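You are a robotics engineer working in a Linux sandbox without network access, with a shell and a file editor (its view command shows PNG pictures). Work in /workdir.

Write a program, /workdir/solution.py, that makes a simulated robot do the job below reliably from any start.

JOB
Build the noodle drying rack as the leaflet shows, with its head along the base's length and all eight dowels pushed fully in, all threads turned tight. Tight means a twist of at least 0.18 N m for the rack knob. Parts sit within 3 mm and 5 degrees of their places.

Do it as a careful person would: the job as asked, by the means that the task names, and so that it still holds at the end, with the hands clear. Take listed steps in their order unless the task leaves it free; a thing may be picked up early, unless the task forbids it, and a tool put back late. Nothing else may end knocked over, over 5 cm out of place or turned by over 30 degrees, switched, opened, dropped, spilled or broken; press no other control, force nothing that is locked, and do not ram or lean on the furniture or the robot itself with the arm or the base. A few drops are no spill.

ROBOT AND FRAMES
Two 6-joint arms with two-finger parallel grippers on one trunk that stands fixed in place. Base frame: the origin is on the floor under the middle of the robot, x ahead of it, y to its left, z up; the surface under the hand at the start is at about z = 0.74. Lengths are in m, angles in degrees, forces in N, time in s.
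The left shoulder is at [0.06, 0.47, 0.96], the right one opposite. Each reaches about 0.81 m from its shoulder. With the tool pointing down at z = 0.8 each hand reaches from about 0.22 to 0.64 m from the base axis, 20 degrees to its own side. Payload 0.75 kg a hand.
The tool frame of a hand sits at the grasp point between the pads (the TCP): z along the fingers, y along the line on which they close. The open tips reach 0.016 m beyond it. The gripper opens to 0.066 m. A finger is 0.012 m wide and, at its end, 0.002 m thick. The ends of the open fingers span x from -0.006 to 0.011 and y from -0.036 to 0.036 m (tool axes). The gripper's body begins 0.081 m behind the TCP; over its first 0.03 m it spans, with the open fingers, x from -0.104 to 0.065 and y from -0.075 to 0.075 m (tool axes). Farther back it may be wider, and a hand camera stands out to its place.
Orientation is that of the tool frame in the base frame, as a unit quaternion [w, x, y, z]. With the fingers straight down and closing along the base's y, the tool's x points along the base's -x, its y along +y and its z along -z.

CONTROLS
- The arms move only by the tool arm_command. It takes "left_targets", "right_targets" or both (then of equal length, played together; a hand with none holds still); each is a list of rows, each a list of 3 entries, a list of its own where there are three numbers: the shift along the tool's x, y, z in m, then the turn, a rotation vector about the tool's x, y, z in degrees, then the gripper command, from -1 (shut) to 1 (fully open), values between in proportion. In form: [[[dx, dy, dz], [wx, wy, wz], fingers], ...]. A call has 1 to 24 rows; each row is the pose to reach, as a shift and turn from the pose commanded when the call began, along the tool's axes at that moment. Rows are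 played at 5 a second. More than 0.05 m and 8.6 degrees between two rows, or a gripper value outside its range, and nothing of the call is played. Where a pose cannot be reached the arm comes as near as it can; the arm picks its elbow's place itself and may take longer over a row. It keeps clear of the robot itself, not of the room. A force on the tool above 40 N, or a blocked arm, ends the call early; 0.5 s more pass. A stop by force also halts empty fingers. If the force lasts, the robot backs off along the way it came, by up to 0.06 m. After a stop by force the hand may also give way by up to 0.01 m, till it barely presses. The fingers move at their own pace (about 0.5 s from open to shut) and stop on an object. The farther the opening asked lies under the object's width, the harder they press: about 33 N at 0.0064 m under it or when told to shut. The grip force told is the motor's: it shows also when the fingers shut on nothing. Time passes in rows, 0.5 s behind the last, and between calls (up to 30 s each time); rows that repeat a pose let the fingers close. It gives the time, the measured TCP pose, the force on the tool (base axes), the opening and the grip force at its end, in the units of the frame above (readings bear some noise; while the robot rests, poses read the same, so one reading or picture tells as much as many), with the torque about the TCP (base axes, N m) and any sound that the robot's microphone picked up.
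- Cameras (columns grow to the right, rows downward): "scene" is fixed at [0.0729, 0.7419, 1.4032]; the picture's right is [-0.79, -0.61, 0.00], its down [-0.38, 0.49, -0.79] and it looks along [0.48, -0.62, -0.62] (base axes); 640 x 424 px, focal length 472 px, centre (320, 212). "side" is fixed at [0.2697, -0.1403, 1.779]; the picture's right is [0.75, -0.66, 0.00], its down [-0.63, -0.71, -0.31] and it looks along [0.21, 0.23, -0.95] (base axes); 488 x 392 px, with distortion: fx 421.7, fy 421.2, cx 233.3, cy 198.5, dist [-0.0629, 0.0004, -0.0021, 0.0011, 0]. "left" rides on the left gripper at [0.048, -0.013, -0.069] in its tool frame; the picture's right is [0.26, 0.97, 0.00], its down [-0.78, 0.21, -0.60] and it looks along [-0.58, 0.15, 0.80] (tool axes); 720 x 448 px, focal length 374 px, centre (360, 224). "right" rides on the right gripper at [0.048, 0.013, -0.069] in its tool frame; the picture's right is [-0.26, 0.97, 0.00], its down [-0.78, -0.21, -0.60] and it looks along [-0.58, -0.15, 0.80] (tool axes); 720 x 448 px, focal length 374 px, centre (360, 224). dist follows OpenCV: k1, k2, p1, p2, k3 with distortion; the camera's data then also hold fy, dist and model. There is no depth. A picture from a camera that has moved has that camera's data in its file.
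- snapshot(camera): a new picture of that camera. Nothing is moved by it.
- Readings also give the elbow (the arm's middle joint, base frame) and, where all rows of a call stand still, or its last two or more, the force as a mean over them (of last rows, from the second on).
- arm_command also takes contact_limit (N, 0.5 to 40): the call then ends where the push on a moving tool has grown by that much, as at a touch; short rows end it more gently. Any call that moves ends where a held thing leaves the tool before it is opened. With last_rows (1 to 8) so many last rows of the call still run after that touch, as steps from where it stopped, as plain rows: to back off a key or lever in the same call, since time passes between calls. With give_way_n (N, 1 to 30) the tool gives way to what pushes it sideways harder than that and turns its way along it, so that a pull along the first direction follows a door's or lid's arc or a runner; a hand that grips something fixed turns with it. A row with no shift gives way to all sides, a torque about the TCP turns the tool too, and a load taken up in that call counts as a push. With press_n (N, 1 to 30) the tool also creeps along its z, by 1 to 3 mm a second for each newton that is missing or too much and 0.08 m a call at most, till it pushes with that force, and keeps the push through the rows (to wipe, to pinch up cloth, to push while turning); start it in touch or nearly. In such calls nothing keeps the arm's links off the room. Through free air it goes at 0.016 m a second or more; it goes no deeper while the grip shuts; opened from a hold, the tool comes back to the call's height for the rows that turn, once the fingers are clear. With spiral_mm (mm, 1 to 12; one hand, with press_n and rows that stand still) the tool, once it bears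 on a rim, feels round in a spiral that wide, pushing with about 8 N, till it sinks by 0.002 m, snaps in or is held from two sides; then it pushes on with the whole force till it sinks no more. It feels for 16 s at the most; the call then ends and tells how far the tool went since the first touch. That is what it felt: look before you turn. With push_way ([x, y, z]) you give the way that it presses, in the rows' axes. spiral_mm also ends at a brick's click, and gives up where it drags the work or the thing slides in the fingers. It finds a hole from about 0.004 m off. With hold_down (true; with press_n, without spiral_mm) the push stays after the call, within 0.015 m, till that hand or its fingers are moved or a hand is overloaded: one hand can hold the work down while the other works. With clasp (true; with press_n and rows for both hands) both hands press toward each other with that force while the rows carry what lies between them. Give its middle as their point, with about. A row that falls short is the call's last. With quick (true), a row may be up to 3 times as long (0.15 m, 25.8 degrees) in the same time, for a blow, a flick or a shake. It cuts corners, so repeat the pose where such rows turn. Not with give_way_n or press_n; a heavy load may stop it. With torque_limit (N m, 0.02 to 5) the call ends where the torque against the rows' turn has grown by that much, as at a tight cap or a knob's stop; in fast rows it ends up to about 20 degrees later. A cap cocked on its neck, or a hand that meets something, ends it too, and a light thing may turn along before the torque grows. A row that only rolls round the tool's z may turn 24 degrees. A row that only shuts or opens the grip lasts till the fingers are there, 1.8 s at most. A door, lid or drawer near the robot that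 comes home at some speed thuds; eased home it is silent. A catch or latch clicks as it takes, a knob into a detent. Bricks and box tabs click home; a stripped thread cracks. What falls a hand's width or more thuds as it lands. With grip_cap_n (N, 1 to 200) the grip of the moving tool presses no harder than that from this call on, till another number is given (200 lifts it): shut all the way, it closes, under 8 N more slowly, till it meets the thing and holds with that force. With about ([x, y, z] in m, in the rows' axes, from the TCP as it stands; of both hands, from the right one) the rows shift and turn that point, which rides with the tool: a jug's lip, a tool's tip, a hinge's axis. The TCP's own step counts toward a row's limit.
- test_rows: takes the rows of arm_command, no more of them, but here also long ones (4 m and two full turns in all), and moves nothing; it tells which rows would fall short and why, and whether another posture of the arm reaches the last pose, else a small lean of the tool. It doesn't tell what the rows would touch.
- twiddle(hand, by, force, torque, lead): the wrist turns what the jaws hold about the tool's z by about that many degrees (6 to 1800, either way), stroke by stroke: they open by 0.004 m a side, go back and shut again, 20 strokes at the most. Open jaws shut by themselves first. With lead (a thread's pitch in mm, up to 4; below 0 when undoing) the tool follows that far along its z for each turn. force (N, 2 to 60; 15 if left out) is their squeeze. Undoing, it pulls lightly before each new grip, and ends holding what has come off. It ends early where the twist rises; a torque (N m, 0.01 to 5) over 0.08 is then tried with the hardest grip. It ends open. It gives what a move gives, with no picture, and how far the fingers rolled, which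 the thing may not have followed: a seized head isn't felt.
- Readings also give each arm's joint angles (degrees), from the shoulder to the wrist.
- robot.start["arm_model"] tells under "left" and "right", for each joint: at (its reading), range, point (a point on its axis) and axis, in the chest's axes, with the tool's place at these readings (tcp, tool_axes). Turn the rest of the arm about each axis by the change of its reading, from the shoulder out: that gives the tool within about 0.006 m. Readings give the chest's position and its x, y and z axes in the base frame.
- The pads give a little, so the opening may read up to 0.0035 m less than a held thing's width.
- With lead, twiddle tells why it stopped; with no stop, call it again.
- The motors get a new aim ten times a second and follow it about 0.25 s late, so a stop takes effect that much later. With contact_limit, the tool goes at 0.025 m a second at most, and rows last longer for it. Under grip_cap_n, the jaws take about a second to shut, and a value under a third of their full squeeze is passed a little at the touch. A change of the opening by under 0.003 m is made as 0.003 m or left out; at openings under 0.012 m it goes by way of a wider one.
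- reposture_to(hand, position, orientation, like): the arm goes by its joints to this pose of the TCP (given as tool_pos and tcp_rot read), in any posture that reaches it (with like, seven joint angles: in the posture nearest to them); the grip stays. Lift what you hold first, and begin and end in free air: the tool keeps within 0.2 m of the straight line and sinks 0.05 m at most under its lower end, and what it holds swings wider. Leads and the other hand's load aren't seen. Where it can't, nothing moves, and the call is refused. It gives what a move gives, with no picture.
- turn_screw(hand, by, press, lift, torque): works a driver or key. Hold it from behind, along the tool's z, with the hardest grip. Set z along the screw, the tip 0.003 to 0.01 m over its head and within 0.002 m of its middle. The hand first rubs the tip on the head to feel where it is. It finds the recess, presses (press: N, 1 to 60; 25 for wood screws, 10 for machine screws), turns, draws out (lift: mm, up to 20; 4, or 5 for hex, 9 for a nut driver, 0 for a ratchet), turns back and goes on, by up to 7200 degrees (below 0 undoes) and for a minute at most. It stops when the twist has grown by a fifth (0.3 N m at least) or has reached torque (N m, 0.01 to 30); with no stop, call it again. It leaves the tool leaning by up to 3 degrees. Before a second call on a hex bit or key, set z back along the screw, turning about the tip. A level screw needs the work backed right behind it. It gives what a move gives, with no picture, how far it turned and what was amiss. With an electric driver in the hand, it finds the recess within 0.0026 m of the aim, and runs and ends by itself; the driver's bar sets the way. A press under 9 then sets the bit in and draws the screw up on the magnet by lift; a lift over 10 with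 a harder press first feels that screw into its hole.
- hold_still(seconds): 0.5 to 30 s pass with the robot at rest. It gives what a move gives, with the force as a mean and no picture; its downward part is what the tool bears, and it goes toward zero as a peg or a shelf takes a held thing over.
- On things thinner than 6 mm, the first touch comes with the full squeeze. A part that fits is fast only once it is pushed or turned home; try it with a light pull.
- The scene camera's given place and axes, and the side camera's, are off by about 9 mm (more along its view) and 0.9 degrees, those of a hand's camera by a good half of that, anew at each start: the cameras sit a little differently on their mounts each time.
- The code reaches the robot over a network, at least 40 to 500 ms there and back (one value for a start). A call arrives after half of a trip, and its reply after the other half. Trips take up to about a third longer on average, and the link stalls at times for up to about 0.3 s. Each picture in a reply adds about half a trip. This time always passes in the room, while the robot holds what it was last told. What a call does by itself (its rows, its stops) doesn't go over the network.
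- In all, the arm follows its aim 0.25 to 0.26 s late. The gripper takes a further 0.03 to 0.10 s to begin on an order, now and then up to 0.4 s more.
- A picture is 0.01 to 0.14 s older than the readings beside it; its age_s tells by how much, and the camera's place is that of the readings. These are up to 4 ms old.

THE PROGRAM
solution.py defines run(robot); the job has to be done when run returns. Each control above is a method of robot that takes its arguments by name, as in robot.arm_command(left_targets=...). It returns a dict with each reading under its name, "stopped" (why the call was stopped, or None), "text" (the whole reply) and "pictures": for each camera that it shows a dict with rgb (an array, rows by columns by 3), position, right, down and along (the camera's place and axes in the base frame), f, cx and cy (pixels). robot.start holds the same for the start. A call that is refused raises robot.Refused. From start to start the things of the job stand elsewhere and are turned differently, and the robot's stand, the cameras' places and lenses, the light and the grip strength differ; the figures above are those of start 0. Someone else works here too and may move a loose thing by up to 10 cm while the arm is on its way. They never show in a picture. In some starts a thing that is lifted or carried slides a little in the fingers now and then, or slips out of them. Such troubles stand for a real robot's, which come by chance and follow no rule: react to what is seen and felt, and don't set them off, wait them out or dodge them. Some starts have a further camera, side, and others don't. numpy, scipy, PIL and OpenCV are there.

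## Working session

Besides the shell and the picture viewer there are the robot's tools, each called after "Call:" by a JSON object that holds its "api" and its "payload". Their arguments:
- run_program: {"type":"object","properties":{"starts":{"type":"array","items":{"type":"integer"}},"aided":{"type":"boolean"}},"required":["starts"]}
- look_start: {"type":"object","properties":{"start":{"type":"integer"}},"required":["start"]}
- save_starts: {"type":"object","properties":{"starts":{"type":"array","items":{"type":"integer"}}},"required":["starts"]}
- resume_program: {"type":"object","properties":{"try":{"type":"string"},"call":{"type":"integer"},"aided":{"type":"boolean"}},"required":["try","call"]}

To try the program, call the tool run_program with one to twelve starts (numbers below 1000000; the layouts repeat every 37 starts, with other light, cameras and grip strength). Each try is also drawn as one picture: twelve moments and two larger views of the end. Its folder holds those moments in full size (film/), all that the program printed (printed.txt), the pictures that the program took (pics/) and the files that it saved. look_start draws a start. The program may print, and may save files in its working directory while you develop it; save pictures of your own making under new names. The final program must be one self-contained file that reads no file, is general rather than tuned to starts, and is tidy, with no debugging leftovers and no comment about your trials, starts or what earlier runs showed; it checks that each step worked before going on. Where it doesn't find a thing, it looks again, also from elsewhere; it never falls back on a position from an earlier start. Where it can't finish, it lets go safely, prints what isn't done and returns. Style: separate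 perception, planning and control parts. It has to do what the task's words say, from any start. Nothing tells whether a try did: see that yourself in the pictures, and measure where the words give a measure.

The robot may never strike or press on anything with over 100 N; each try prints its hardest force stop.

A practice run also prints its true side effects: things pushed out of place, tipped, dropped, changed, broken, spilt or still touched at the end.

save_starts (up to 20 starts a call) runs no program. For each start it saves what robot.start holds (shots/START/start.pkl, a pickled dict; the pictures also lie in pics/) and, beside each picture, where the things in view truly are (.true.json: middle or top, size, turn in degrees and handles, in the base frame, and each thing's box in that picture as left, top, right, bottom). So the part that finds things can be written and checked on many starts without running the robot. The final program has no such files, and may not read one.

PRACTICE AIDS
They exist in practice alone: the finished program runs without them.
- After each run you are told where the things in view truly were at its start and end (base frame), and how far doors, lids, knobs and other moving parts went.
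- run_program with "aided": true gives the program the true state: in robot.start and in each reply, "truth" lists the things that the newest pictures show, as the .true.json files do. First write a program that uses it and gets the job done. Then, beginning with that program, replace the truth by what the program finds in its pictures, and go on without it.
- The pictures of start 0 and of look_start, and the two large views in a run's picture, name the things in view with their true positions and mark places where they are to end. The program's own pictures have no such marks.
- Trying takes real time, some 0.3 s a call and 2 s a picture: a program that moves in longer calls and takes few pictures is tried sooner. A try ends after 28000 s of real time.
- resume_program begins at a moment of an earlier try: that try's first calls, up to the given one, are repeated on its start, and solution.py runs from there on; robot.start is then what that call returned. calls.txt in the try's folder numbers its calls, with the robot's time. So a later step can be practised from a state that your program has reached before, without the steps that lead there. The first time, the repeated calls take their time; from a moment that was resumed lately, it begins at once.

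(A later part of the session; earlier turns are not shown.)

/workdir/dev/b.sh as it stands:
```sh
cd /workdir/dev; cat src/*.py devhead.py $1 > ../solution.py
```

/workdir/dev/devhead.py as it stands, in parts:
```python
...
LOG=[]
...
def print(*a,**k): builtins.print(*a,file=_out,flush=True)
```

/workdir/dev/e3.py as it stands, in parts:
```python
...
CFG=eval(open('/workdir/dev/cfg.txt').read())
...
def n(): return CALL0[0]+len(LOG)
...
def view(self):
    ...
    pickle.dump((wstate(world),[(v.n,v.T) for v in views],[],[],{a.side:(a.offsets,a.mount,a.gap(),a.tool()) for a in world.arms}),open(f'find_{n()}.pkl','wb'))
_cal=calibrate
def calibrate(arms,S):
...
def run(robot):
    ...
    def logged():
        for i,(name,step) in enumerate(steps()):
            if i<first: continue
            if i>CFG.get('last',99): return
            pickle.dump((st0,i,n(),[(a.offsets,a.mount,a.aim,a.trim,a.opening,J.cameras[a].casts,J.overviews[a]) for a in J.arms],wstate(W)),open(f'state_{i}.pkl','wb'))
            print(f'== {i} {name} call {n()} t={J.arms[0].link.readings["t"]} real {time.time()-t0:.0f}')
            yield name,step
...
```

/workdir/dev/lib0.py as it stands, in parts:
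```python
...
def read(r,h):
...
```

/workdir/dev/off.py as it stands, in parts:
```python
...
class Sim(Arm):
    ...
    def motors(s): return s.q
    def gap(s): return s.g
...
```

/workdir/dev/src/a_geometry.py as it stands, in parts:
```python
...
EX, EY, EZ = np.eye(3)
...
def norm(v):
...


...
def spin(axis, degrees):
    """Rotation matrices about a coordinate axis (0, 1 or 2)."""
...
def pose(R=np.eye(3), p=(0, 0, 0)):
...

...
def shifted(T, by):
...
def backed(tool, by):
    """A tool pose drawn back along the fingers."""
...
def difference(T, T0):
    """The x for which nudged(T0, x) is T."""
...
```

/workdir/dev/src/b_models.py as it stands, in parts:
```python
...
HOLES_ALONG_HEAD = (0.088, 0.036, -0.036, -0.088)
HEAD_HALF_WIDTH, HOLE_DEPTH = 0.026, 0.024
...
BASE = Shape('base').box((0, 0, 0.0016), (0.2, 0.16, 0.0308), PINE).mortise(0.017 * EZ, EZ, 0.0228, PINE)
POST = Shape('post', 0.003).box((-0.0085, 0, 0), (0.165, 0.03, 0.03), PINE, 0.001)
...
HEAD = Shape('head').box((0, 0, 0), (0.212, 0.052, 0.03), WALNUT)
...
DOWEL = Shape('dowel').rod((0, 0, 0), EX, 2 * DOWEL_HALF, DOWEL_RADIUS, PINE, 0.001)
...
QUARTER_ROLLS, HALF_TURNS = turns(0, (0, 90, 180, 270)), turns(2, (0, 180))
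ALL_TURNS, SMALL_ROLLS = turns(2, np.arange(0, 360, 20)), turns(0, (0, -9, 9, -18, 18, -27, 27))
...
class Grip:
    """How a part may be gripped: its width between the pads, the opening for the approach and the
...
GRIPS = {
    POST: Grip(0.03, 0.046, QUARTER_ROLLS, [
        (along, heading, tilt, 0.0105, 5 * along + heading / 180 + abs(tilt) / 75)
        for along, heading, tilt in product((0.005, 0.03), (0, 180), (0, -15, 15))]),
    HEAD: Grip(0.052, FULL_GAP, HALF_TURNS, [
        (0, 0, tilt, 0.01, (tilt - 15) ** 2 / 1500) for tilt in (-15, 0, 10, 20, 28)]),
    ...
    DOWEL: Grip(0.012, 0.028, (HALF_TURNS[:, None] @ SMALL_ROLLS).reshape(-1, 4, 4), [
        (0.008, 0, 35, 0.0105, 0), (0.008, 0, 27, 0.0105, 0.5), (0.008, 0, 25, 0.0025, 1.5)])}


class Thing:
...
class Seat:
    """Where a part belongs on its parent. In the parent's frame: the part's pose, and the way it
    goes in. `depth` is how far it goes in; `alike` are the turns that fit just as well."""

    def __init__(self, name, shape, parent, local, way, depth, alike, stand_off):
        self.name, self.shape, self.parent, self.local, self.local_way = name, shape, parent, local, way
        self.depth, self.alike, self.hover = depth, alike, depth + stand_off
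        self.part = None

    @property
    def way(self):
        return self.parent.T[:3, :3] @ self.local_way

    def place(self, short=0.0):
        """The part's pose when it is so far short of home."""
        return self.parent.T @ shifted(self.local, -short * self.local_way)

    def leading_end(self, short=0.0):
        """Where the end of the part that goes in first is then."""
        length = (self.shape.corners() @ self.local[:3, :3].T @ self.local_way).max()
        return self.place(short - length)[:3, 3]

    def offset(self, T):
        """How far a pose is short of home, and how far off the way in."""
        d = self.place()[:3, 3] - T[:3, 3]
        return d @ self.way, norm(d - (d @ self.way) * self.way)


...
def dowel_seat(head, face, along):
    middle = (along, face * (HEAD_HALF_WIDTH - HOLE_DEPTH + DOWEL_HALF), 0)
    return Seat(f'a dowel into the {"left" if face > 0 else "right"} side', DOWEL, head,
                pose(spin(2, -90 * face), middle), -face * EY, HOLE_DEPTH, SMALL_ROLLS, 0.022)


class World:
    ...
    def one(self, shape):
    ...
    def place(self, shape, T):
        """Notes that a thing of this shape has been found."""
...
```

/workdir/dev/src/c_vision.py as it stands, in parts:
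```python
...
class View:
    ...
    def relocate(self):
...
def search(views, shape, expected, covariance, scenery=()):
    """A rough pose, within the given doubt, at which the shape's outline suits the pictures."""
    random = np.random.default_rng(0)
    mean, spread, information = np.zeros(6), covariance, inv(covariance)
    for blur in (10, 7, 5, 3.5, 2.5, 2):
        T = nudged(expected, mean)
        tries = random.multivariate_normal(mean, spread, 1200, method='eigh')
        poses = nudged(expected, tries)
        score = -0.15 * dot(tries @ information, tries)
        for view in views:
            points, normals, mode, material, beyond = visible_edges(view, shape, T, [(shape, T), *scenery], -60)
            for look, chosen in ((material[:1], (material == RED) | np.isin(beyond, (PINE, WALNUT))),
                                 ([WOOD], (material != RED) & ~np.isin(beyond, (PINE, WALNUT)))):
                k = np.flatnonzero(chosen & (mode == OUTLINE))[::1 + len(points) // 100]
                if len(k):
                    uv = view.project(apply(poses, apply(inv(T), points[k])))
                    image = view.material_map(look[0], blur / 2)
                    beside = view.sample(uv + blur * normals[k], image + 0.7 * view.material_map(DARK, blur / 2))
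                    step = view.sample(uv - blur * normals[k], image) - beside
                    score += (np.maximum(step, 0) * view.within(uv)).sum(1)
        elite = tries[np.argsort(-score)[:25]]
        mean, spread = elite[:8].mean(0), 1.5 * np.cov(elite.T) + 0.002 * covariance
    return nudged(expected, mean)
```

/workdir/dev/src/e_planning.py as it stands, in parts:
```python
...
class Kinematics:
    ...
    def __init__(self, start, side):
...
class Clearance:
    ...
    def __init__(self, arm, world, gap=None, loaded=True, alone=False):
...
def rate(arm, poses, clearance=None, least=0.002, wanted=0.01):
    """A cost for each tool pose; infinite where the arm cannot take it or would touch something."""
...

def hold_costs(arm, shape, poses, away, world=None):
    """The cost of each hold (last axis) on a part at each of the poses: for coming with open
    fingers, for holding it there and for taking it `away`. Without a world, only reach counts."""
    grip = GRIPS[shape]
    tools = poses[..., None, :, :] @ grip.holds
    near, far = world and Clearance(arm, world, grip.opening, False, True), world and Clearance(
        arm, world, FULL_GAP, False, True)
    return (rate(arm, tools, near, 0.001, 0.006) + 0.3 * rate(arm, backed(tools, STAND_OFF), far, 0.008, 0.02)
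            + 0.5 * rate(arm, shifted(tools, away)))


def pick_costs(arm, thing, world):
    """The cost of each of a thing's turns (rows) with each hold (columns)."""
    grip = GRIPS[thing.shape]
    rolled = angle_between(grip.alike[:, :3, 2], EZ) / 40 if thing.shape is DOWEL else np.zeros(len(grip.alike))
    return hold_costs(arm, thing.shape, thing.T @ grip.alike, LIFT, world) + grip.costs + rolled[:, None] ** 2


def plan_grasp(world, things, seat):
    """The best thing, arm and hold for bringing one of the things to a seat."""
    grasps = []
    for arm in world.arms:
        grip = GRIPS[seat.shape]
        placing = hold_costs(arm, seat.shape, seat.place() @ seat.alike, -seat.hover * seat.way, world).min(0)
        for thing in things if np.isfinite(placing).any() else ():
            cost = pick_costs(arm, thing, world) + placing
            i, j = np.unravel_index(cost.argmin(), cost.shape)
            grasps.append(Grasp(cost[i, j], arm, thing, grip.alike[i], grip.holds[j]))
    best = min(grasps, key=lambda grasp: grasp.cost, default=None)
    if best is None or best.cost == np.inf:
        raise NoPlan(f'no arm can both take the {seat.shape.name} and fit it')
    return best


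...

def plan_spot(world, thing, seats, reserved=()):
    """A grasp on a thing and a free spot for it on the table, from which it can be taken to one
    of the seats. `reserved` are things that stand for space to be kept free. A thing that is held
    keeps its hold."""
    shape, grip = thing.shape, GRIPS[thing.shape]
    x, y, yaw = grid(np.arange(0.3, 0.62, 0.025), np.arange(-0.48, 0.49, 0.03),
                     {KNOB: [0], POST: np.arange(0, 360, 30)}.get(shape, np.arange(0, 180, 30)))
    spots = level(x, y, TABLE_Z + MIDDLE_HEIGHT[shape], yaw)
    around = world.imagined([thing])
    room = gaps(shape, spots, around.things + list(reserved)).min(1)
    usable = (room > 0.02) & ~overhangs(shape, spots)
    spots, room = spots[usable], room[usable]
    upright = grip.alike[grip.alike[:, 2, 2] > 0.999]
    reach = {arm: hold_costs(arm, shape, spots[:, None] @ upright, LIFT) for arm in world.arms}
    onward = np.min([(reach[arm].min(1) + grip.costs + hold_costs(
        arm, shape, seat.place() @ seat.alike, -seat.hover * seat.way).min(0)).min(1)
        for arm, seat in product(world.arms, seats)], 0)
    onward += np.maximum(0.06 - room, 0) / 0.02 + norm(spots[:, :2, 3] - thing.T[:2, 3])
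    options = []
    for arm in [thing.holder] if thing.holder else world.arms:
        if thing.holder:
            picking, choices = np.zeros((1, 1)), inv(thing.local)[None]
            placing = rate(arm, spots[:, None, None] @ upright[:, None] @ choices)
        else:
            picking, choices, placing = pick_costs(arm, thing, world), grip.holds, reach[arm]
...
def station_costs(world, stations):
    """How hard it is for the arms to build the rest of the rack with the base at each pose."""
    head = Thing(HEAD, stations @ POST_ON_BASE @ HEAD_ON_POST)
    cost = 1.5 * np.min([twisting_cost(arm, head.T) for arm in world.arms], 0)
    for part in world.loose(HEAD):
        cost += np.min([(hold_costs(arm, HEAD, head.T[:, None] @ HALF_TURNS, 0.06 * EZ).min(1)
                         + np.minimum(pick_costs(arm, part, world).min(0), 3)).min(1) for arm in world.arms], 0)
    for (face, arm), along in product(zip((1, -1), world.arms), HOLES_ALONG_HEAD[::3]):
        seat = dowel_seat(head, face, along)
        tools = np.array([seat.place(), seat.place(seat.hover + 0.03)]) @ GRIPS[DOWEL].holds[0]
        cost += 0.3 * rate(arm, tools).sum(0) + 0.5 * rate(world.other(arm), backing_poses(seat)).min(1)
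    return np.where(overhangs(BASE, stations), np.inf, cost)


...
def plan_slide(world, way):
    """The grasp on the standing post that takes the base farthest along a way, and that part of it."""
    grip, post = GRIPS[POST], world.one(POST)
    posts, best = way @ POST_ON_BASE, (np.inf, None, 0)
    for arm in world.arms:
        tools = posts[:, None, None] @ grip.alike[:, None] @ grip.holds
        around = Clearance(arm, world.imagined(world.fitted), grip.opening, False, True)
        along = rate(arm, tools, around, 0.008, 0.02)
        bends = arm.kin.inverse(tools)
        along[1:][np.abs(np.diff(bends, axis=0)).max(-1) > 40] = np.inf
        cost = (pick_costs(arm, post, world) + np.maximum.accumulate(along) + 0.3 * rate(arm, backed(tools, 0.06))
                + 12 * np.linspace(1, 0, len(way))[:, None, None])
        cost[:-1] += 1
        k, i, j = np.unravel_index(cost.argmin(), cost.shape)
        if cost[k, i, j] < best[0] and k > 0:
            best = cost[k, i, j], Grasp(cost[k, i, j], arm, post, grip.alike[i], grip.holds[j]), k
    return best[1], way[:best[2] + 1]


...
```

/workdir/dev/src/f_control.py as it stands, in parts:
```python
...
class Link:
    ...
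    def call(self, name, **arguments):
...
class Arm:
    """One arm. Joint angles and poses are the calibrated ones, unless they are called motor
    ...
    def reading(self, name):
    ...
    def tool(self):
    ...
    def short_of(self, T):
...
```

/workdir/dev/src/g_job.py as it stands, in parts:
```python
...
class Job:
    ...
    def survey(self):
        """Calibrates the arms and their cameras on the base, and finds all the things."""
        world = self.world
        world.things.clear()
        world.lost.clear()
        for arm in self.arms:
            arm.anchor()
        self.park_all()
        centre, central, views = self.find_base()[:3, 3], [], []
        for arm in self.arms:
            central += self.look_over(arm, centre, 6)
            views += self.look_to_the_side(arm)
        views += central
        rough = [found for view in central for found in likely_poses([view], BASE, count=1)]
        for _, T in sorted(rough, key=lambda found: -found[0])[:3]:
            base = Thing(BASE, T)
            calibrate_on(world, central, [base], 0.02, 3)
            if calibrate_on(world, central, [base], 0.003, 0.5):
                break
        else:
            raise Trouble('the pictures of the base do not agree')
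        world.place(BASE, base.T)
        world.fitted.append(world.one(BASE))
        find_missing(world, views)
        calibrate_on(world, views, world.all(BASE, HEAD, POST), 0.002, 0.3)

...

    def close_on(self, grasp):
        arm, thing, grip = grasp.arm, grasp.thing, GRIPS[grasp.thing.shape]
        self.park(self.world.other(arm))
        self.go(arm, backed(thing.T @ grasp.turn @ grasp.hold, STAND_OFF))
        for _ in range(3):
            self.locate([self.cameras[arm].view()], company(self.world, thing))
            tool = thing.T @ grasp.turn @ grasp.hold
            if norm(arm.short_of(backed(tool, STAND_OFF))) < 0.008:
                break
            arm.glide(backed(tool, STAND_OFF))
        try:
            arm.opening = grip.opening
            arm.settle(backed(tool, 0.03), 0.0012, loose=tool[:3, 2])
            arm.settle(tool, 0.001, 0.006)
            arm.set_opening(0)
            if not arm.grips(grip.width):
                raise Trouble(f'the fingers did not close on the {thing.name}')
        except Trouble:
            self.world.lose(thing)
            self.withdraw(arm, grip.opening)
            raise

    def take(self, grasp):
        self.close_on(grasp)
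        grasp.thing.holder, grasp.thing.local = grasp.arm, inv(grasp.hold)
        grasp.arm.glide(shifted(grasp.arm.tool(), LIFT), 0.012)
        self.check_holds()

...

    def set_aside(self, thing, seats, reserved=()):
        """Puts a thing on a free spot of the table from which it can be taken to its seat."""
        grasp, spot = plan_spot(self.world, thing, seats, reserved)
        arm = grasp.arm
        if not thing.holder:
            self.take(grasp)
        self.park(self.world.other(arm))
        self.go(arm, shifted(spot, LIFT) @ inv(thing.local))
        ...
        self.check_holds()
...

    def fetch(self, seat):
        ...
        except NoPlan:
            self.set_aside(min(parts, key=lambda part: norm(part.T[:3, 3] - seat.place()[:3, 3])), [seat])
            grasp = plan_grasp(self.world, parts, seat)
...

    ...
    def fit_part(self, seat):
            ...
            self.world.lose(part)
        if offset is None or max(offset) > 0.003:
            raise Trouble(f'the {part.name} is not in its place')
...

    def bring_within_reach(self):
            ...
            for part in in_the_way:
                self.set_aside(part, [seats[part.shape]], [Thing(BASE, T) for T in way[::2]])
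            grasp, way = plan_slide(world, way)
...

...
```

```bash
cd /workdir/dev; python3 - <<'E'
s=open('src/b_models.py').read()
s=s.replace("""    def __init__(self, name, shape, parent, local, way, depth, alike, stand_off):""","""    def __init__(self, name, shape, parent, local, way, depth, alike, stand_off, sides=('left', 'right')):""")
s=s.replace("self.depth, self.alike, self.hover = depth, alike, depth + stand_off\n","self.depth, self.alike, self.hover, self.sides = depth, alike, depth + stand_off, sides\n")
s=s.replace('''are the turns that fit just as well."""''','''are the turns that fit just as well;
    `sides` are the arms that may fit it."""''')
s=s.replace('''    return Seat(f'a dowel into the {"left" if face > 0 else "right"} side', DOWEL, head,
                pose(spin(2, -90 * face), middle), -face * EY, HOLE_DEPTH, SMALL_ROLLS, 0.022)''','''    side = 'left' if face > 0 else 'right'
    return Seat(f'dowel {HOLES_ALONG_HEAD.index(along) + 1} into the {side} side', DOWEL, head,
                pose(spin(2, -90 * face), middle), -face * EY, HOLE_DEPTH, SMALL_ROLLS, 0.022, [side])''')
open('src/b_models.py','w').write(s)
s=open('src/e_planning.py').read()
s=s.replace('''def plan_grasp(''','''def seating_costs(arm, seat, world=None):
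    """The cost of each hold for bringing a part into a seat."""
    costs = hold_costs(arm, seat.shape, seat.place() @ seat.alike, -seat.hover * seat.way, world).min(0)
    return costs + (0 if arm.side in seat.sides else np.inf)


def plan_grasp(''')
s=s.replace('''    grasps = []
    for arm in world.arms:
        grip = GRIPS[seat.shape]
        placing = hold_costs(arm, seat.shape, seat.place() @ seat.alike, -seat.hover * seat.way, world).min(0)
''','''    grasps, grip = [], GRIPS[seat.shape]
    for arm in world.arms:
        placing = seating_costs(arm, seat, world)
''')
s=s.replace('''    onward = np.min([(reach[arm].min(1) + grip.costs + hold_costs(
        arm, shape, seat.place() @ seat.alike, -seat.hover * seat.way).min(0)).min(1)
        for arm, seat in product(world.arms, seats)], 0)''','''    onward = np.min([(reach[arm].min(1) + grip.costs + seating_costs(arm, seat)).min(1) for arm in world.arms], 0)''')
s=s.replace("def plan_spot(world, thing, seats, reserved=()):","def plan_spot(world, thing, seat, reserved=()):").replace('''from which it can be taken to one
    of the seats. `reserved`''','''from which it can be taken to its
    seat. `reserved`''')
open('src/e_planning.py','w').write(s)
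s=open('src/g_job.py').read()
s=s.replace("def set_aside(self, thing, seats, reserved=()):","def set_aside(self, thing, seat, reserved=()):").replace("plan_spot(self.world, thing, seats, reserved)","plan_spot(self.world, thing, seat, reserved)").replace("[:3, 3])), [seat])","[:3, 3])), seat)").replace("[seats[part.shape]]","seats[part.shape]")
open('src/g_job.py','w').write(s)
E
sh b.sh e3.py; python3 off.py 5 22 | cut -c1-200
```

```text
5 pL2 aside:head hR1 slider(0.40,-0.14,27;-45) hR1 kR0 dL1 dL1 dL0 dL1 dR0 dR1 dR1 dR1 [224, 2551] 4s
22 pL1 slidel(0.40,-0.11,18;-21) hR1 kL2 dL1 dL1 dL2 dL3 dR0 dR0 dR1 dR0 [214, 2511] 4s
```

Call:
{"api": "run_program", "payload": {"starts": [0], "aided": true}}

```text
start 0: the program ran to its end; ended at 419 s after 177 calls; force stops 0; side effects: none; picture: runs/025_start0/film.png
truly, at the start (base frame, m): rack base middle [0.478, 0.086, 0.757], turned -163.0 degrees; rack post middle [0.399, 0.37, 0.755], turned 90.0 degrees; rack head middle [0.366, -0.191, 0.755], turned 4.0 degrees; dowel middle [0.456, 0.342, 0.764], turned -88.0 degrees; dowel middle [0.494, 0.343, 0.764], turned -88.0 degrees; dowel middle [0.532, 0.345, 0.764], turned -88.0 degrees; dowel middle [0.57, 0.346, 0.764], turned -88.0 degrees; dowel middle [0.56, -0.248, 0.764], turned -60.0 degrees; dowel middle [0.594, -0.228, 0.764], turned -60.0 degrees; dowel middle [0.627, -0.209, 0.764], turned -60.0 degrees; dowel middle [0.66, -0.19, 0.764], turned -60.0 degrees; rack knob middle [0.314, 0.091, 0.753], turned 6.0 degrees; dowel rest middle [0.512, 0.344, 0.751], turned -88.0 degrees; dowel rest middle [0.61, -0.219, 0.751], turned -60.0 degrees
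truly, at the end (base frame, m): rack base middle [0.365, -0.064, 0.757], turned -91.0 degrees; rack post middle [0.365, -0.064, 0.865], turned -1.0 degrees; rack head middle [0.366, -0.302, 0.755], turned -90.0 degrees; dowel middle [0.456, 0.342, 0.764], turned -88.0 degrees; dowel middle [0.494, 0.343, 0.764], turned -88.0 degrees; dowel middle [0.532, 0.345, 0.764], turned -88.0 degrees; dowel middle [0.57, 0.346, 0.764], turned -88.0 degrees; dowel middle [0.56, -0.248, 0.764], turned -60.0 degrees; dowel middle [0.594, -0.228, 0.764], turned -60.0 degrees; dowel middle [0.627, -0.209, 0.764], turned -60.0 degrees; dowel middle [0.66, -0.19, 0.764], turned -60.0 degrees; rack knob middle [0.297, 0.206, 0.753], turned -111.0 degrees
calls 177 real 283 The rack is built. |
```

```bash
cd /workdir/runs/025_start0; cut -c1-220 out.txt; tail -3 calls.txt | cut -c1-200
```

```text
== 0 looking over the table call 0 t=0.0 real 0
   calibrate 12 [1.02 1.51 1.77]
   calibrate 12 [1.02 1.44 1.65]
   [50] find_missing: still {'dowel rest': 2, 'head': 1, 'post': 1, 'dowel': 8}
   calibrate 12 [1.02 1.45 1.66]
== 1 finding all parts call 50 t=109.0 real 71
   [80] find_missing: still {}
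== 2 the post into the base call 80 t=187.9 real 116
   [83] measure post 54/78 d=[-0.3 -1.1  0.1] 0.2deg
   [80-88] take post left cost 0.7 gap 0.0292
   [95] measure base 202/233 d=[-0.8  1.   0.4] 0.4deg post 132/165 d=[-0.  -0.3  1.2] 0.7deg relerr [ 1.5 -0.5  0.7]
   [88-97] line_up [29.9  0.5]
   [97-98] advance True want 19 got [19.16  0.21]
   [98-99] advance True want -3 got [0.6  1.15]
   [104] measure base 93/106 d=[-0.8 -0.9  0.9] 0.3deg post 116/119 d=[0.  0.4 0.4] 1.1deg relerr [2.1 0.4 0.1]
   [104-104] inspect [0.13 2.37]
== 3 the base within reach call 104 t=243.5 real 156
   [109] measure knob 42/53 d=[0.1 0.6 0.6] 0.1deg
   [104-113] take knob left cost 0.7 gap 0.0345
   [104-119] set_aside knob [0.3  0.21 0.75]
   [122] measure head 68/93 d=[-0.8 -0.3  0.7] 0.1deg
   [119-126] take head right cost 0.7 gap 0.0515
   [119-132] set_aside head [ 0.38 -0.3   0.76]
   [134] measure post 64/65 d=[1.2 1.  0.4] 0.6deg base 0/0 d=[0. 0. 0.] 0.0deg relerr [-1.2 -0.2 -0.4]
   [153] measure base 163/286 d=[-3.2 23.6  1.7] 5.2deg post 99/165 d=[-7.7 25.1  0.7] 1.7deg
   [132-153] slide right [ 0.37 -0.08] 0 -> [ 0.37 -0.06] -5
   [157] measure post 35/54 d=[4.9 1.3 0. ] 0.5deg base 0/0 d=[0. 0. 0.] 0.0deg relerr [-4.9 -1.3 -0. ]
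   [159] measure post 77/86 d=[-2.7 15.1  0.6] 1.9deg base 0/0 d=[0. 0. 0.] 0.0deg relerr [  2.9 -15.1  -0.6]
   [161] measure post 69/79 d=[-0.1  0.6 -0.4] 1.3deg base 0/0 d=[0. 0. 0.] 0.0deg relerr [-0.1 -0.4  0.4]
   [177] measure base 292/324 d=[-0.3 25.4 -0.5] 1.3deg post 109/117 d=[ 6.7 22.5  2. ] 1.7deg relerr [ 7.  -2.9  2.5]
   [153-177] slide left [ 0.37 -0.08] -0 -> [ 0.37 -0.06] -1
The rack is built.
175 414.9 s snapshot
176 418.9 s arm_command
177 418.9 s snapshot
```

View /workdir/runs/025_start0/film.png

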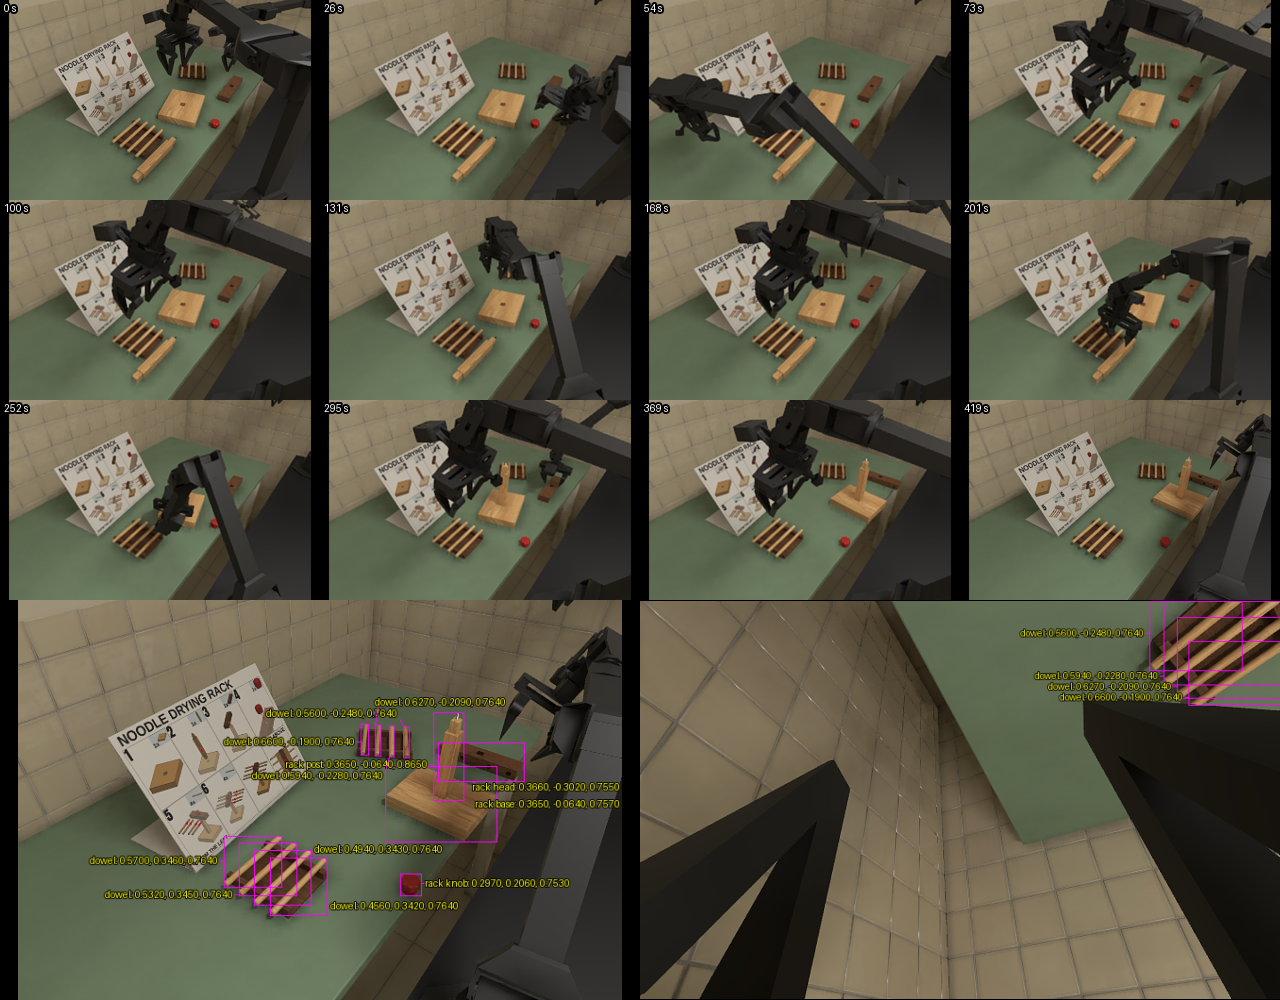

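```bash
cd /workdir/dev; python3 - <<'E'
s=open('src/b_models.py').read()
s=s.replace('''(0.008, 0, 25, 0.0025, 1.5)])}
''','''(0.008, 0, 25, 0.0025, 1.5)])}
POST_AS_HANDLE = Grip(0.03, 0.056, QUARTER_ROLLS, [(-0.045, 0, -26, 0.0105, 0), (-0.03, 0, -18, 0.0105, 2)])
''')
open('src/b_models.py','w').write(s)
s=open('src/e_planning.py').read()
s=s.replace('''def hold_costs(arm, shape, poses, away, world=None):''','''def hold_costs(arm, grip, poses, away, world=None):''').replace('''    grip = GRIPS[shape]
    tools = poses[..., None''','''    tools = poses[..., None''')
s=s.replace("hold_costs(arm, thing.shape, thing.T","hold_costs(arm, grip, thing.T").replace("hold_costs(arm, seat.shape,","hold_costs(arm, GRIPS[seat.shape],").replace("hold_costs(arm, shape, spots","hold_costs(arm, grip, spots").replace("hold_costs(arm, HEAD,","hold_costs(arm, GRIPS[HEAD],")
s=s.replace("grip, post = GRIPS[POST], world.one(POST)","grip, post = POST_AS_HANDLE, world.one(POST)")
s=s.replace('''        cost = (pick_costs(arm, post, world) + np.maximum.accumulate(along) + 0.3 * rate(arm, backed(tools, 0.06))
                + 12 * np.linspace(1, 0, len(way))[:, None, None])''','''        cost = (hold_costs(arm, grip, post.T @ grip.alike, 0 * EZ, world) + grip.costs + np.maximum.accumulate(along)
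                + 0.3 * rate(arm, backed(tools, 0.06)) + 12 * np.linspace(1, 0, len(way))[:, None, None])''')
s=s.replace("+ 0.5 * rate(arm, shifted(tools, away)))","+ 0.5 * rate(arm, shifted(tools, away)))")
open('src/e_planning.py','w').write(s)
s=open('src/g_job.py').read()
s=s.replace('''    def close_on(self, grasp):
        arm, thing, grip = grasp.arm, grasp.thing, GRIPS[grasp.thing.shape]''','''    def close_on(self, grasp, grip):
        arm, thing = grasp.arm, grasp.thing''').replace('''        self.close_on(grasp)
        grasp.thing.holder''','''        self.close_on(grasp, GRIPS[grasp.thing.shape])
        grasp.thing.holder''').replace('''        self.close_on(grasp)
        hold =''','''        self.close_on(grasp, POST_AS_HANDLE)
        hold =''')
s=s.replace('''        world.place(BASE, base.T)
''','''        for view in views:
            view.relocate()
        world.place(BASE, base.T)
''')
s=s.replace("if offset is None or max(offset) > 0.003:","if offset is None or offset[0] > 0.003 or offset[1] > 0.006:")
open('src/g_job.py','w').write(s)
s=open('e3.py').read()
s=s.replace("            if i>CFG.get('last',99): return\n","").replace("            print(f'== {i}","            if i>CFG.get('last',99): return\n            print(f'== {i}")
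s=s.replace("_cal=calibrate","""_drag=drag
def drag(arm,tools):
    _drag(arm,tools); r=arm.link.call('snapshot',camera='scene'); print('   drag end',arm.short_of(tools[-1])*1000,[(x['name'],x['centre'],x['yaw'],x['tilt']) for x in r.get('truth',[]) if x['name'] in('rack base','rack post')])
_press=press_between
def press_between(a,b,way,*k):
    global command
    c=command; T=[a.tool(),b.tool()]; R=np.array([way,np.cross(EZ,way),EZ])
    def cc(aims,**o):
        c(aims,**o)
        if CFG.get('press'): print('      ',*[np.r_[R@difference(x.tool(),t)[:3]*1000,norm(difference(x.tool(),t)[3:]),way@x.reading('contact_force')].round(1) for x,t in zip((a,b),T)])
    command=cc
    try: _press(a,b,way,*k)
    finally: command=c
    print(f'   [{n()}] press',k,*[(R@difference(x.tool(),t)[:3]*1000).round(1) for x,t in zip((a,b),T)])
_roll=Arm.roll
def roll(self,angle,**o):
    try: _roll(self,angle,**o)
    finally:
        if angle!=-150: print(f'      roll {angle:.1f} at {self.motors()[5]:.1f} gap {self.gap()}',LOG[-1][2].get(self.side+'_ft_torque'))
Arm.roll=roll
_cal=calibrate""")
open('e3.py','w').write(s)
E
echo "dict(last=7,press=1)" > cfg.txt; sh b.sh e3.py; python3 off.py 0 1 2 3| cut -c1-200
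```

```text
0 pL1 aside:head hR1 aside:knob kL1 slidel(0.38,-0.07,-32;41) slider(0.37,-0.08,0;32) hR1 kL1 dL1 dL1 dL1 dL0 dR0 dR2 dR3 dR5 [250, 2904] 8s
1 pL1 aside:head hR1 aside:knob kR0 slidel(0.39,-0.10,18;-37) hR1 kR0 dL1 dL1 dL1 dL0 dR0 dR1 dR1 dR1 [237, 2765] 5s
2 pL1 slidel(0.37,-0.08,0;-5) hR1 kL1 dL0 dL1 dL1 dL2 dR0 dR0 dR1 dR0 [214, 2508] 6s
3 pL1 aside:head hR1 aside:knob kL0 slidel(0.39,-0.08,18;-20) hR1 kR1 dL1 dL1 dL1 dL0 dR0 dR0 dR1 dR0 [237, 2715] 5s
```

Call:
{"api": "run_program", "payload": {"starts": [0], "aided": true}}

```text
start 0: the program ran to its end; ended at 784 s after 357 calls; force stops 0; side effects: none; picture: runs/026_start0/film.png
truly, at the start (base frame, m): rack base middle [0.478, 0.086, 0.757], turned -163.0 degrees; rack post middle [0.399, 0.37, 0.755], turned 90.0 degrees; rack head middle [0.366, -0.191, 0.755], turned 4.0 degrees; dowel middle [0.456, 0.342, 0.764], turned -88.0 degrees; dowel middle [0.494, 0.343, 0.764], turned -88.0 degrees; dowel middle [0.532, 0.345, 0.764], turned -88.0 degrees; dowel middle [0.57, 0.346, 0.764], turned -88.0 degrees; dowel middle [0.56, -0.248, 0.764], turned -60.0 degrees; dowel middle [0.594, -0.228, 0.764], turned -60.0 degrees; dowel middle [0.627, -0.209, 0.764], turned -60.0 degrees; dowel middle [0.66, -0.19, 0.764], turned -60.0 degrees; rack knob middle [0.314, 0.091, 0.753], turned 6.0 degrees; dowel rest middle [0.512, 0.344, 0.751], turned -88.0 degrees; dowel rest middle [0.61, -0.219, 0.751], turned -60.0 degrees
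truly, at the end (base frame, m): rack base middle [0.364, -0.09, 0.757], turned -93.0 degrees; rack post middle [0.365, -0.09, 0.865], turned -3.0 degrees; rack head middle [0.364, -0.09, 0.955], turned -93.0 degrees; dowel middle [0.457, 0.342, 0.764], turned -88.0 degrees; dowel middle [0.495, 0.343, 0.764], turned -88.0 degrees; dowel middle [0.533, 0.345, 0.764], turned -88.0 degrees; dowel middle [0.459, -0.012, 0.953], turned -95.0 degrees; dowel middle [0.56, -0.248, 0.764], turned -60.0 degrees; dowel middle [0.594, -0.228, 0.764], turned -60.0 degrees; dowel middle [0.627, -0.209, 0.764], turned -60.0 degrees; dowel middle [0.66, -0.19, 0.764], turned -60.0 degrees; rack knob middle [0.365, -0.09, 0.983], turned 153.0 degrees
calls 357 real 586 The rack is built. |
```

```bash
cd /workdir/runs/026_start0; cut -c1-220 out.txt
```

```text
== 0 looking over the table call 0 t=0.0 real 0
   calibrate 12 [0.93 1.36 1.86]
   calibrate 12 [0.97 1.25 1.72]
   [50] find_missing: still {}
   calibrate 23 [1.08 2.13 3.42]
== 1 finding all parts call 50 t=108.1 real 72
== 2 the post into the base call 50 t=108.1 real 72
   [53] measure post 54/79 d=[-0.1 -0.8 -0.2] 0.3deg
   [50-58] take post left cost 0.7 gap 0.0292
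   [66] measure base 204/237 d=[-0.6  0.8  0.7] 0.3deg post 167/199 d=[-0.4  0.1  0.7] 1.0deg relerr [ 0.3 -1.2  1.3]
   [58-70] line_up [29.31  0.2 ]
   [70-71] advance True want 19 got [20.    1.16]
   [71-72] advance True want -3 got [1.34 1.01]
   [77] measure base 80/100 d=[ 0.9 -0.6  0.4] 0.2deg post 158/160 d=[0.4 0.2 0.1] 0.8deg relerr [ 0.1 -0.7  1. ]
   [77-77] inspect [1.03 0.38]
== 3 the base within reach call 77 t=173.6 real 117
   [81] measure head 78/95 d=[-0.6  0.3  0.6] 0.2deg
   [77-87] take head right cost 0.7 gap 0.0513
   [77-93] set_aside head [ 0.38 -0.3   0.76]
   [96] measure knob 41/50 d=[0.2 0.8 0.5] 0.1deg
   [93-103] take knob left cost 0.7 gap 0.0345
   [93-109] set_aside knob [0.3  0.21 0.75]
   [111] measure post 100/102 d=[ 0.  -0.3  0.4] 0.3deg base 46/46 d=[-0.9  0.  -0.7] 0.3deg relerr [-0.8  0.7 -1.1]
   drag end [-1.24 -0.13  0.26] [('rack base', [0.367, -0.058, 0.757], -136.0, 1), ('rack post', [0.364, -0.061, 0.874], -46.0, 2)]
   [128] measure base 251/262 d=[-10.3  13.2  -0. ] 7.5deg post 95/110 d=[-10.7  12.9   1.4] 4.8deg relerr [-0.4 -0.2  1.4]
   [109-128] slide left [ 0.38 -0.07] -38 -> [ 0.37 -0.05] -46
   [131] measure post 100/108 d=[2.3 1.1 2.7] 0.8deg base 48/48 d=[0.8 0.9 1.3] 0.4deg relerr [-1.5 -0.3 -1.4]
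   drag end [ 1.33 -0.34  0.76] [('rack base', [0.363, -0.089, 0.757], -96.0, 0), ('rack post', [0.362, -0.089, 0.865], -5.0, 0)]
   [149] measure base 196/263 d=[-0.9  0.5 -0.3] 5.9deg post 137/142 d=[-0.3 -0.4  1.7] 3.7deg relerr [ 0.6 -0.9  2. ]
   [128-149] slide right [ 0.37 -0.08] 0 -> [ 0.37 -0.08] -6
   [151] measure post 98/106 d=[0.8 1.8 3.4] 0.4deg base 53/53 d=[0.2 0.5 0.7] 0.4deg relerr [-0.6 -1.3 -2.7]
   drag end [ 0.37 -0.5  -0.41] [('rack base', [0.364, -0.09, 0.757], -94.0, 0), ('rack post', [0.364, -0.09, 0.865], -3.0, 0)]
   [168] measure base 294/307 d=[ 0.2 -3.1 -0.9] 3.8deg post 113/123 d=[ 0.2 -2.9  0.4] 2.2deg relerr [0.  0.2 1.3]
   [149-168] slide right [ 0.37 -0.08] -0 -> [ 0.37 -0.09] -4
   [171] measure post 97/107 d=[0.4 3.1 2.8] 0.6deg base 50/50 d=[-0.5  0.9  0.7] 0.4deg relerr [-0.9 -2.2 -2.1]
   drag end [ 0.45 -0.35  0.41] [('rack base', [0.364, -0.091, 0.757], -94.0, 0), ('rack post', [0.364, -0.091, 0.865], -3.0, 0)]
   [190] measure base 300/302 d=[ 0.2 -3.7 -1.7] 3.1deg post 113/121 d=[ 0.2 -4.7  0.1] 2.0deg relerr [-0.  -1.   1.8]
   [168-190] slide right [ 0.37 -0.08] -0 -> [ 0.37 -0.09] -3
   [193] measure post 96/107 d=[0.6 3.3 2.8] 0.5deg base 47/47 d=[-0.1  1.   1. ] 0.3deg relerr [-0.8 -2.4 -1.9]
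   drag end [ 0.23 -0.58 -0.25] [('rack base', [0.364, -0.09, 0.757], -93.0, 0), ('rack post', [0.364, -0.09, 0.866], -2.0, 0)]
   [211] measure base 174/194 d=[ 0.8 -4.5 -0.8] 2.6deg post 73/78 d=[ 0.9 -4.3  0.3] 3.0deg relerr [0.1 0.2 1.1]
   [190-211] slide right [ 0.37 -0.08] 0 -> [ 0.37 -0.09] -3
== 4 the head onto the post call 211 t=480.7 real 323
   [213] measure head 94/94 d=[0.3 0.3 0.2] 0.3deg
   [211-219] take head right cost 0.6 gap 0.0515
   [225] measure post 88/97 d=[ 0.1 -0.2  0.6] 0.2deg head 257/264 d=[0.5 0.3 0.3] 0.6deg relerr [ 0.4  0.1 -0.2]
   [219-226] line_up [33.63  0.43]
   [226-227] advance True want 22 got [20.25  0.35]
   [227-228] advance True want -3 got [1.2  0.25]
   [233] measure post 12/13 d=[-0.1  0.5  0. ] 1.0deg head 222/234 d=[-1.4  1.1  0.1] 0.4deg relerr [-0.8  0.8  0.3]
   [233-233] inspect [1.26 1.35]
== 5 the knob onto the stud call 233 t=525.7 real 359
   [237] measure knob 48/61 d=[0.9 0.8 0.9] 0.1deg
   [233-243] take knob left cost 2.0 gap 0.0345
   [250] measure head 229/354 d=[-1.   1.5  1. ] 0.9deg knob 103/133 d=[ 0.2 -0.4  0.9] 0.4deg relerr [ 0.1 -0.1  0.5]
   [243-254] line_up [9.79 0.39]
   [254-255] advance True want 0 got [0.97 0.68]
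   [255-256] advance True want -3 got [0.85 0.52]
   [261] measure head 128/170 d=[ 0.6 -1.1  0.5] 0.2deg knob 110/127 d=[ 0.4 -1.   0.1] 0.2deg relerr [ 0.2 -0.2  0.4]
   [261-261] inspect [0.42 0.16]
== 6 the knob tight call 261 t=585.2 real 409
   [264] measure head 37/39 d=[-0.2  0.1 -0.1] 0.1deg
      roll 140.0 at 139.7 gap 0.0322 [-0.17, 0.24, 0.04]
      roll 140.0 at 139.5 gap 0.0329 [0.19, 0.02, 0.05]
      roll 140.0 at 139.7 gap 0.0324 [0.3, -0.31, 0.04]
      roll 140.0 at 139.6 gap 0.0347 [-0.06, -0.02, 0.07]
      roll 140.0 at 139.7 gap 0.0322 [0.04, 0.15, 0.09]
      roll 140.0 at 139.7 gap 0.0345 [-0.16, 0.27, 0.06]
      roll 140.0 at 139.7 gap 0.0334 [-0.07, -0.03, 0.06]
      roll 140.0 at 139.7 gap 0.0338 [-0.14, 0.23, 0.07]
   [306] STOP a move was stopped: stopped in row 10 (right hand): the torque grew by the amount asked; the commanded pose is now the measured one
      roll 140.0 at 19.3 gap 0.0329 [0.38, -0.08, -0.02]
      roll 22.3 at 21.3 gap 0.0329 [0.34, 0.02, 0.18]
      roll 24.3 at 22.1 gap 0.0329 [0.25, -0.06, 0.61]
      roll 22.1 at 21.7 gap 0.0329 [0.09, -0.14, 0.15]
== 7 dowel 1 into the left side call 312 t=704.2 real 514
   [315] measure dowel 57/57 d=[-0.4  2.7  1. ] 0.1deg dowel rest 39/40 d=[-0.5  0.1 -0.4] 0.3deg
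   [312-321] take dowel left cost 0.5 gap 0.0108
   [325] measure head 33/33 d=[ 0.  -0.  -0.1] 0.9deg dowel 55/64 d=[-0.1 -0.7 -1.5] 0.5deg relerr [-1.3  3.8  0.3]
   [321-327] line_up [27.69  0.55]
   [327-328] advance True want 16 got [15.31  0.76]
   [330] measure head 32/32 d=[ 0.2 -0.  -0.2] 0.7deg dowel 43/49 d=[ 0.  -0.  -0.1] 0.3deg relerr [-1.   3.9  0.6]
   [330-330] inspect [16.32  0.71]
   [332] measure head 81/93 d=[-0.1  0.5  0.8] 0.2deg
       [ 2.1 -1.8  0.4  0.3 -7.1] [-1.1 -0.6  0.3  0.2  3.6]
       [  7.8  -2.8   0.4   0.4 -14.2] [-1.4 -0.6  0.7  0.2  4. ]
       [ 10.8   0.9  -0.8   0.2 -18.1] [0.6 0.6 0.4 0.2 6.6]
       [ 11.4   0.6  -0.5   0.2 -19.4] [1.3 1.  0.3 0.4 8.6]
       [ 10.9   0.3  -0.3   0.3 -25.7] [ 1.1  0.9  0.5  0.3 10.2]
       [ 10.9   0.4  -0.5   0.5 -14.7] [ 1.2  1.   0.6  0.3 16.3]
       [ 11.2   1.1  -1.3   0.4 -11.1] [ 0.5  0.5  1.4  0.5 14.4]
       [ 12.5  -0.1  -1.    0.2 -30.8] [-0.   0.4  1.2  0.3 15.9]
       [ 15.6  -0.   -0.6   0.4 -13.6] [-0.1  0.2  1.2  0.3 16.2]
       [ 17.8  -0.8   0.1   0.4 -33.1] [-0.1 -0.2  0.7  0.4 15.6]
       [ 20.3  -1.    0.3   0.3 -34.1] [-0.3 -0.3  0.7  0.2 18.8]
       [ 22.9  -1.    0.3   0.2 -31.5] [-0.3 -0.4  0.6  0.1 17.7]
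       [ 25.8  -1.4   0.5   0.2 -34.3] [-0.4 -0.4  0.6  0.2 19.8]
       [25.9  1.8 -1.3  0.3 11.5] [-0.5 -0.4  0.6  0.2 -1.3]
   [351] press (np.float64(0.02432286283299606), 22) [25.9  1.8 -1.3] [-0.5 -0.4  0.6]
   [357] measure head 38/51 d=[-0.7  0.4  0. ] 1.1deg dowel 74/75 d=[-0.8  2.3 -1. ] 0.7deg relerr [-1.6 -0.5  0.7]
   [357-357] inspect [0.15 1.72]
The rack is built.
```

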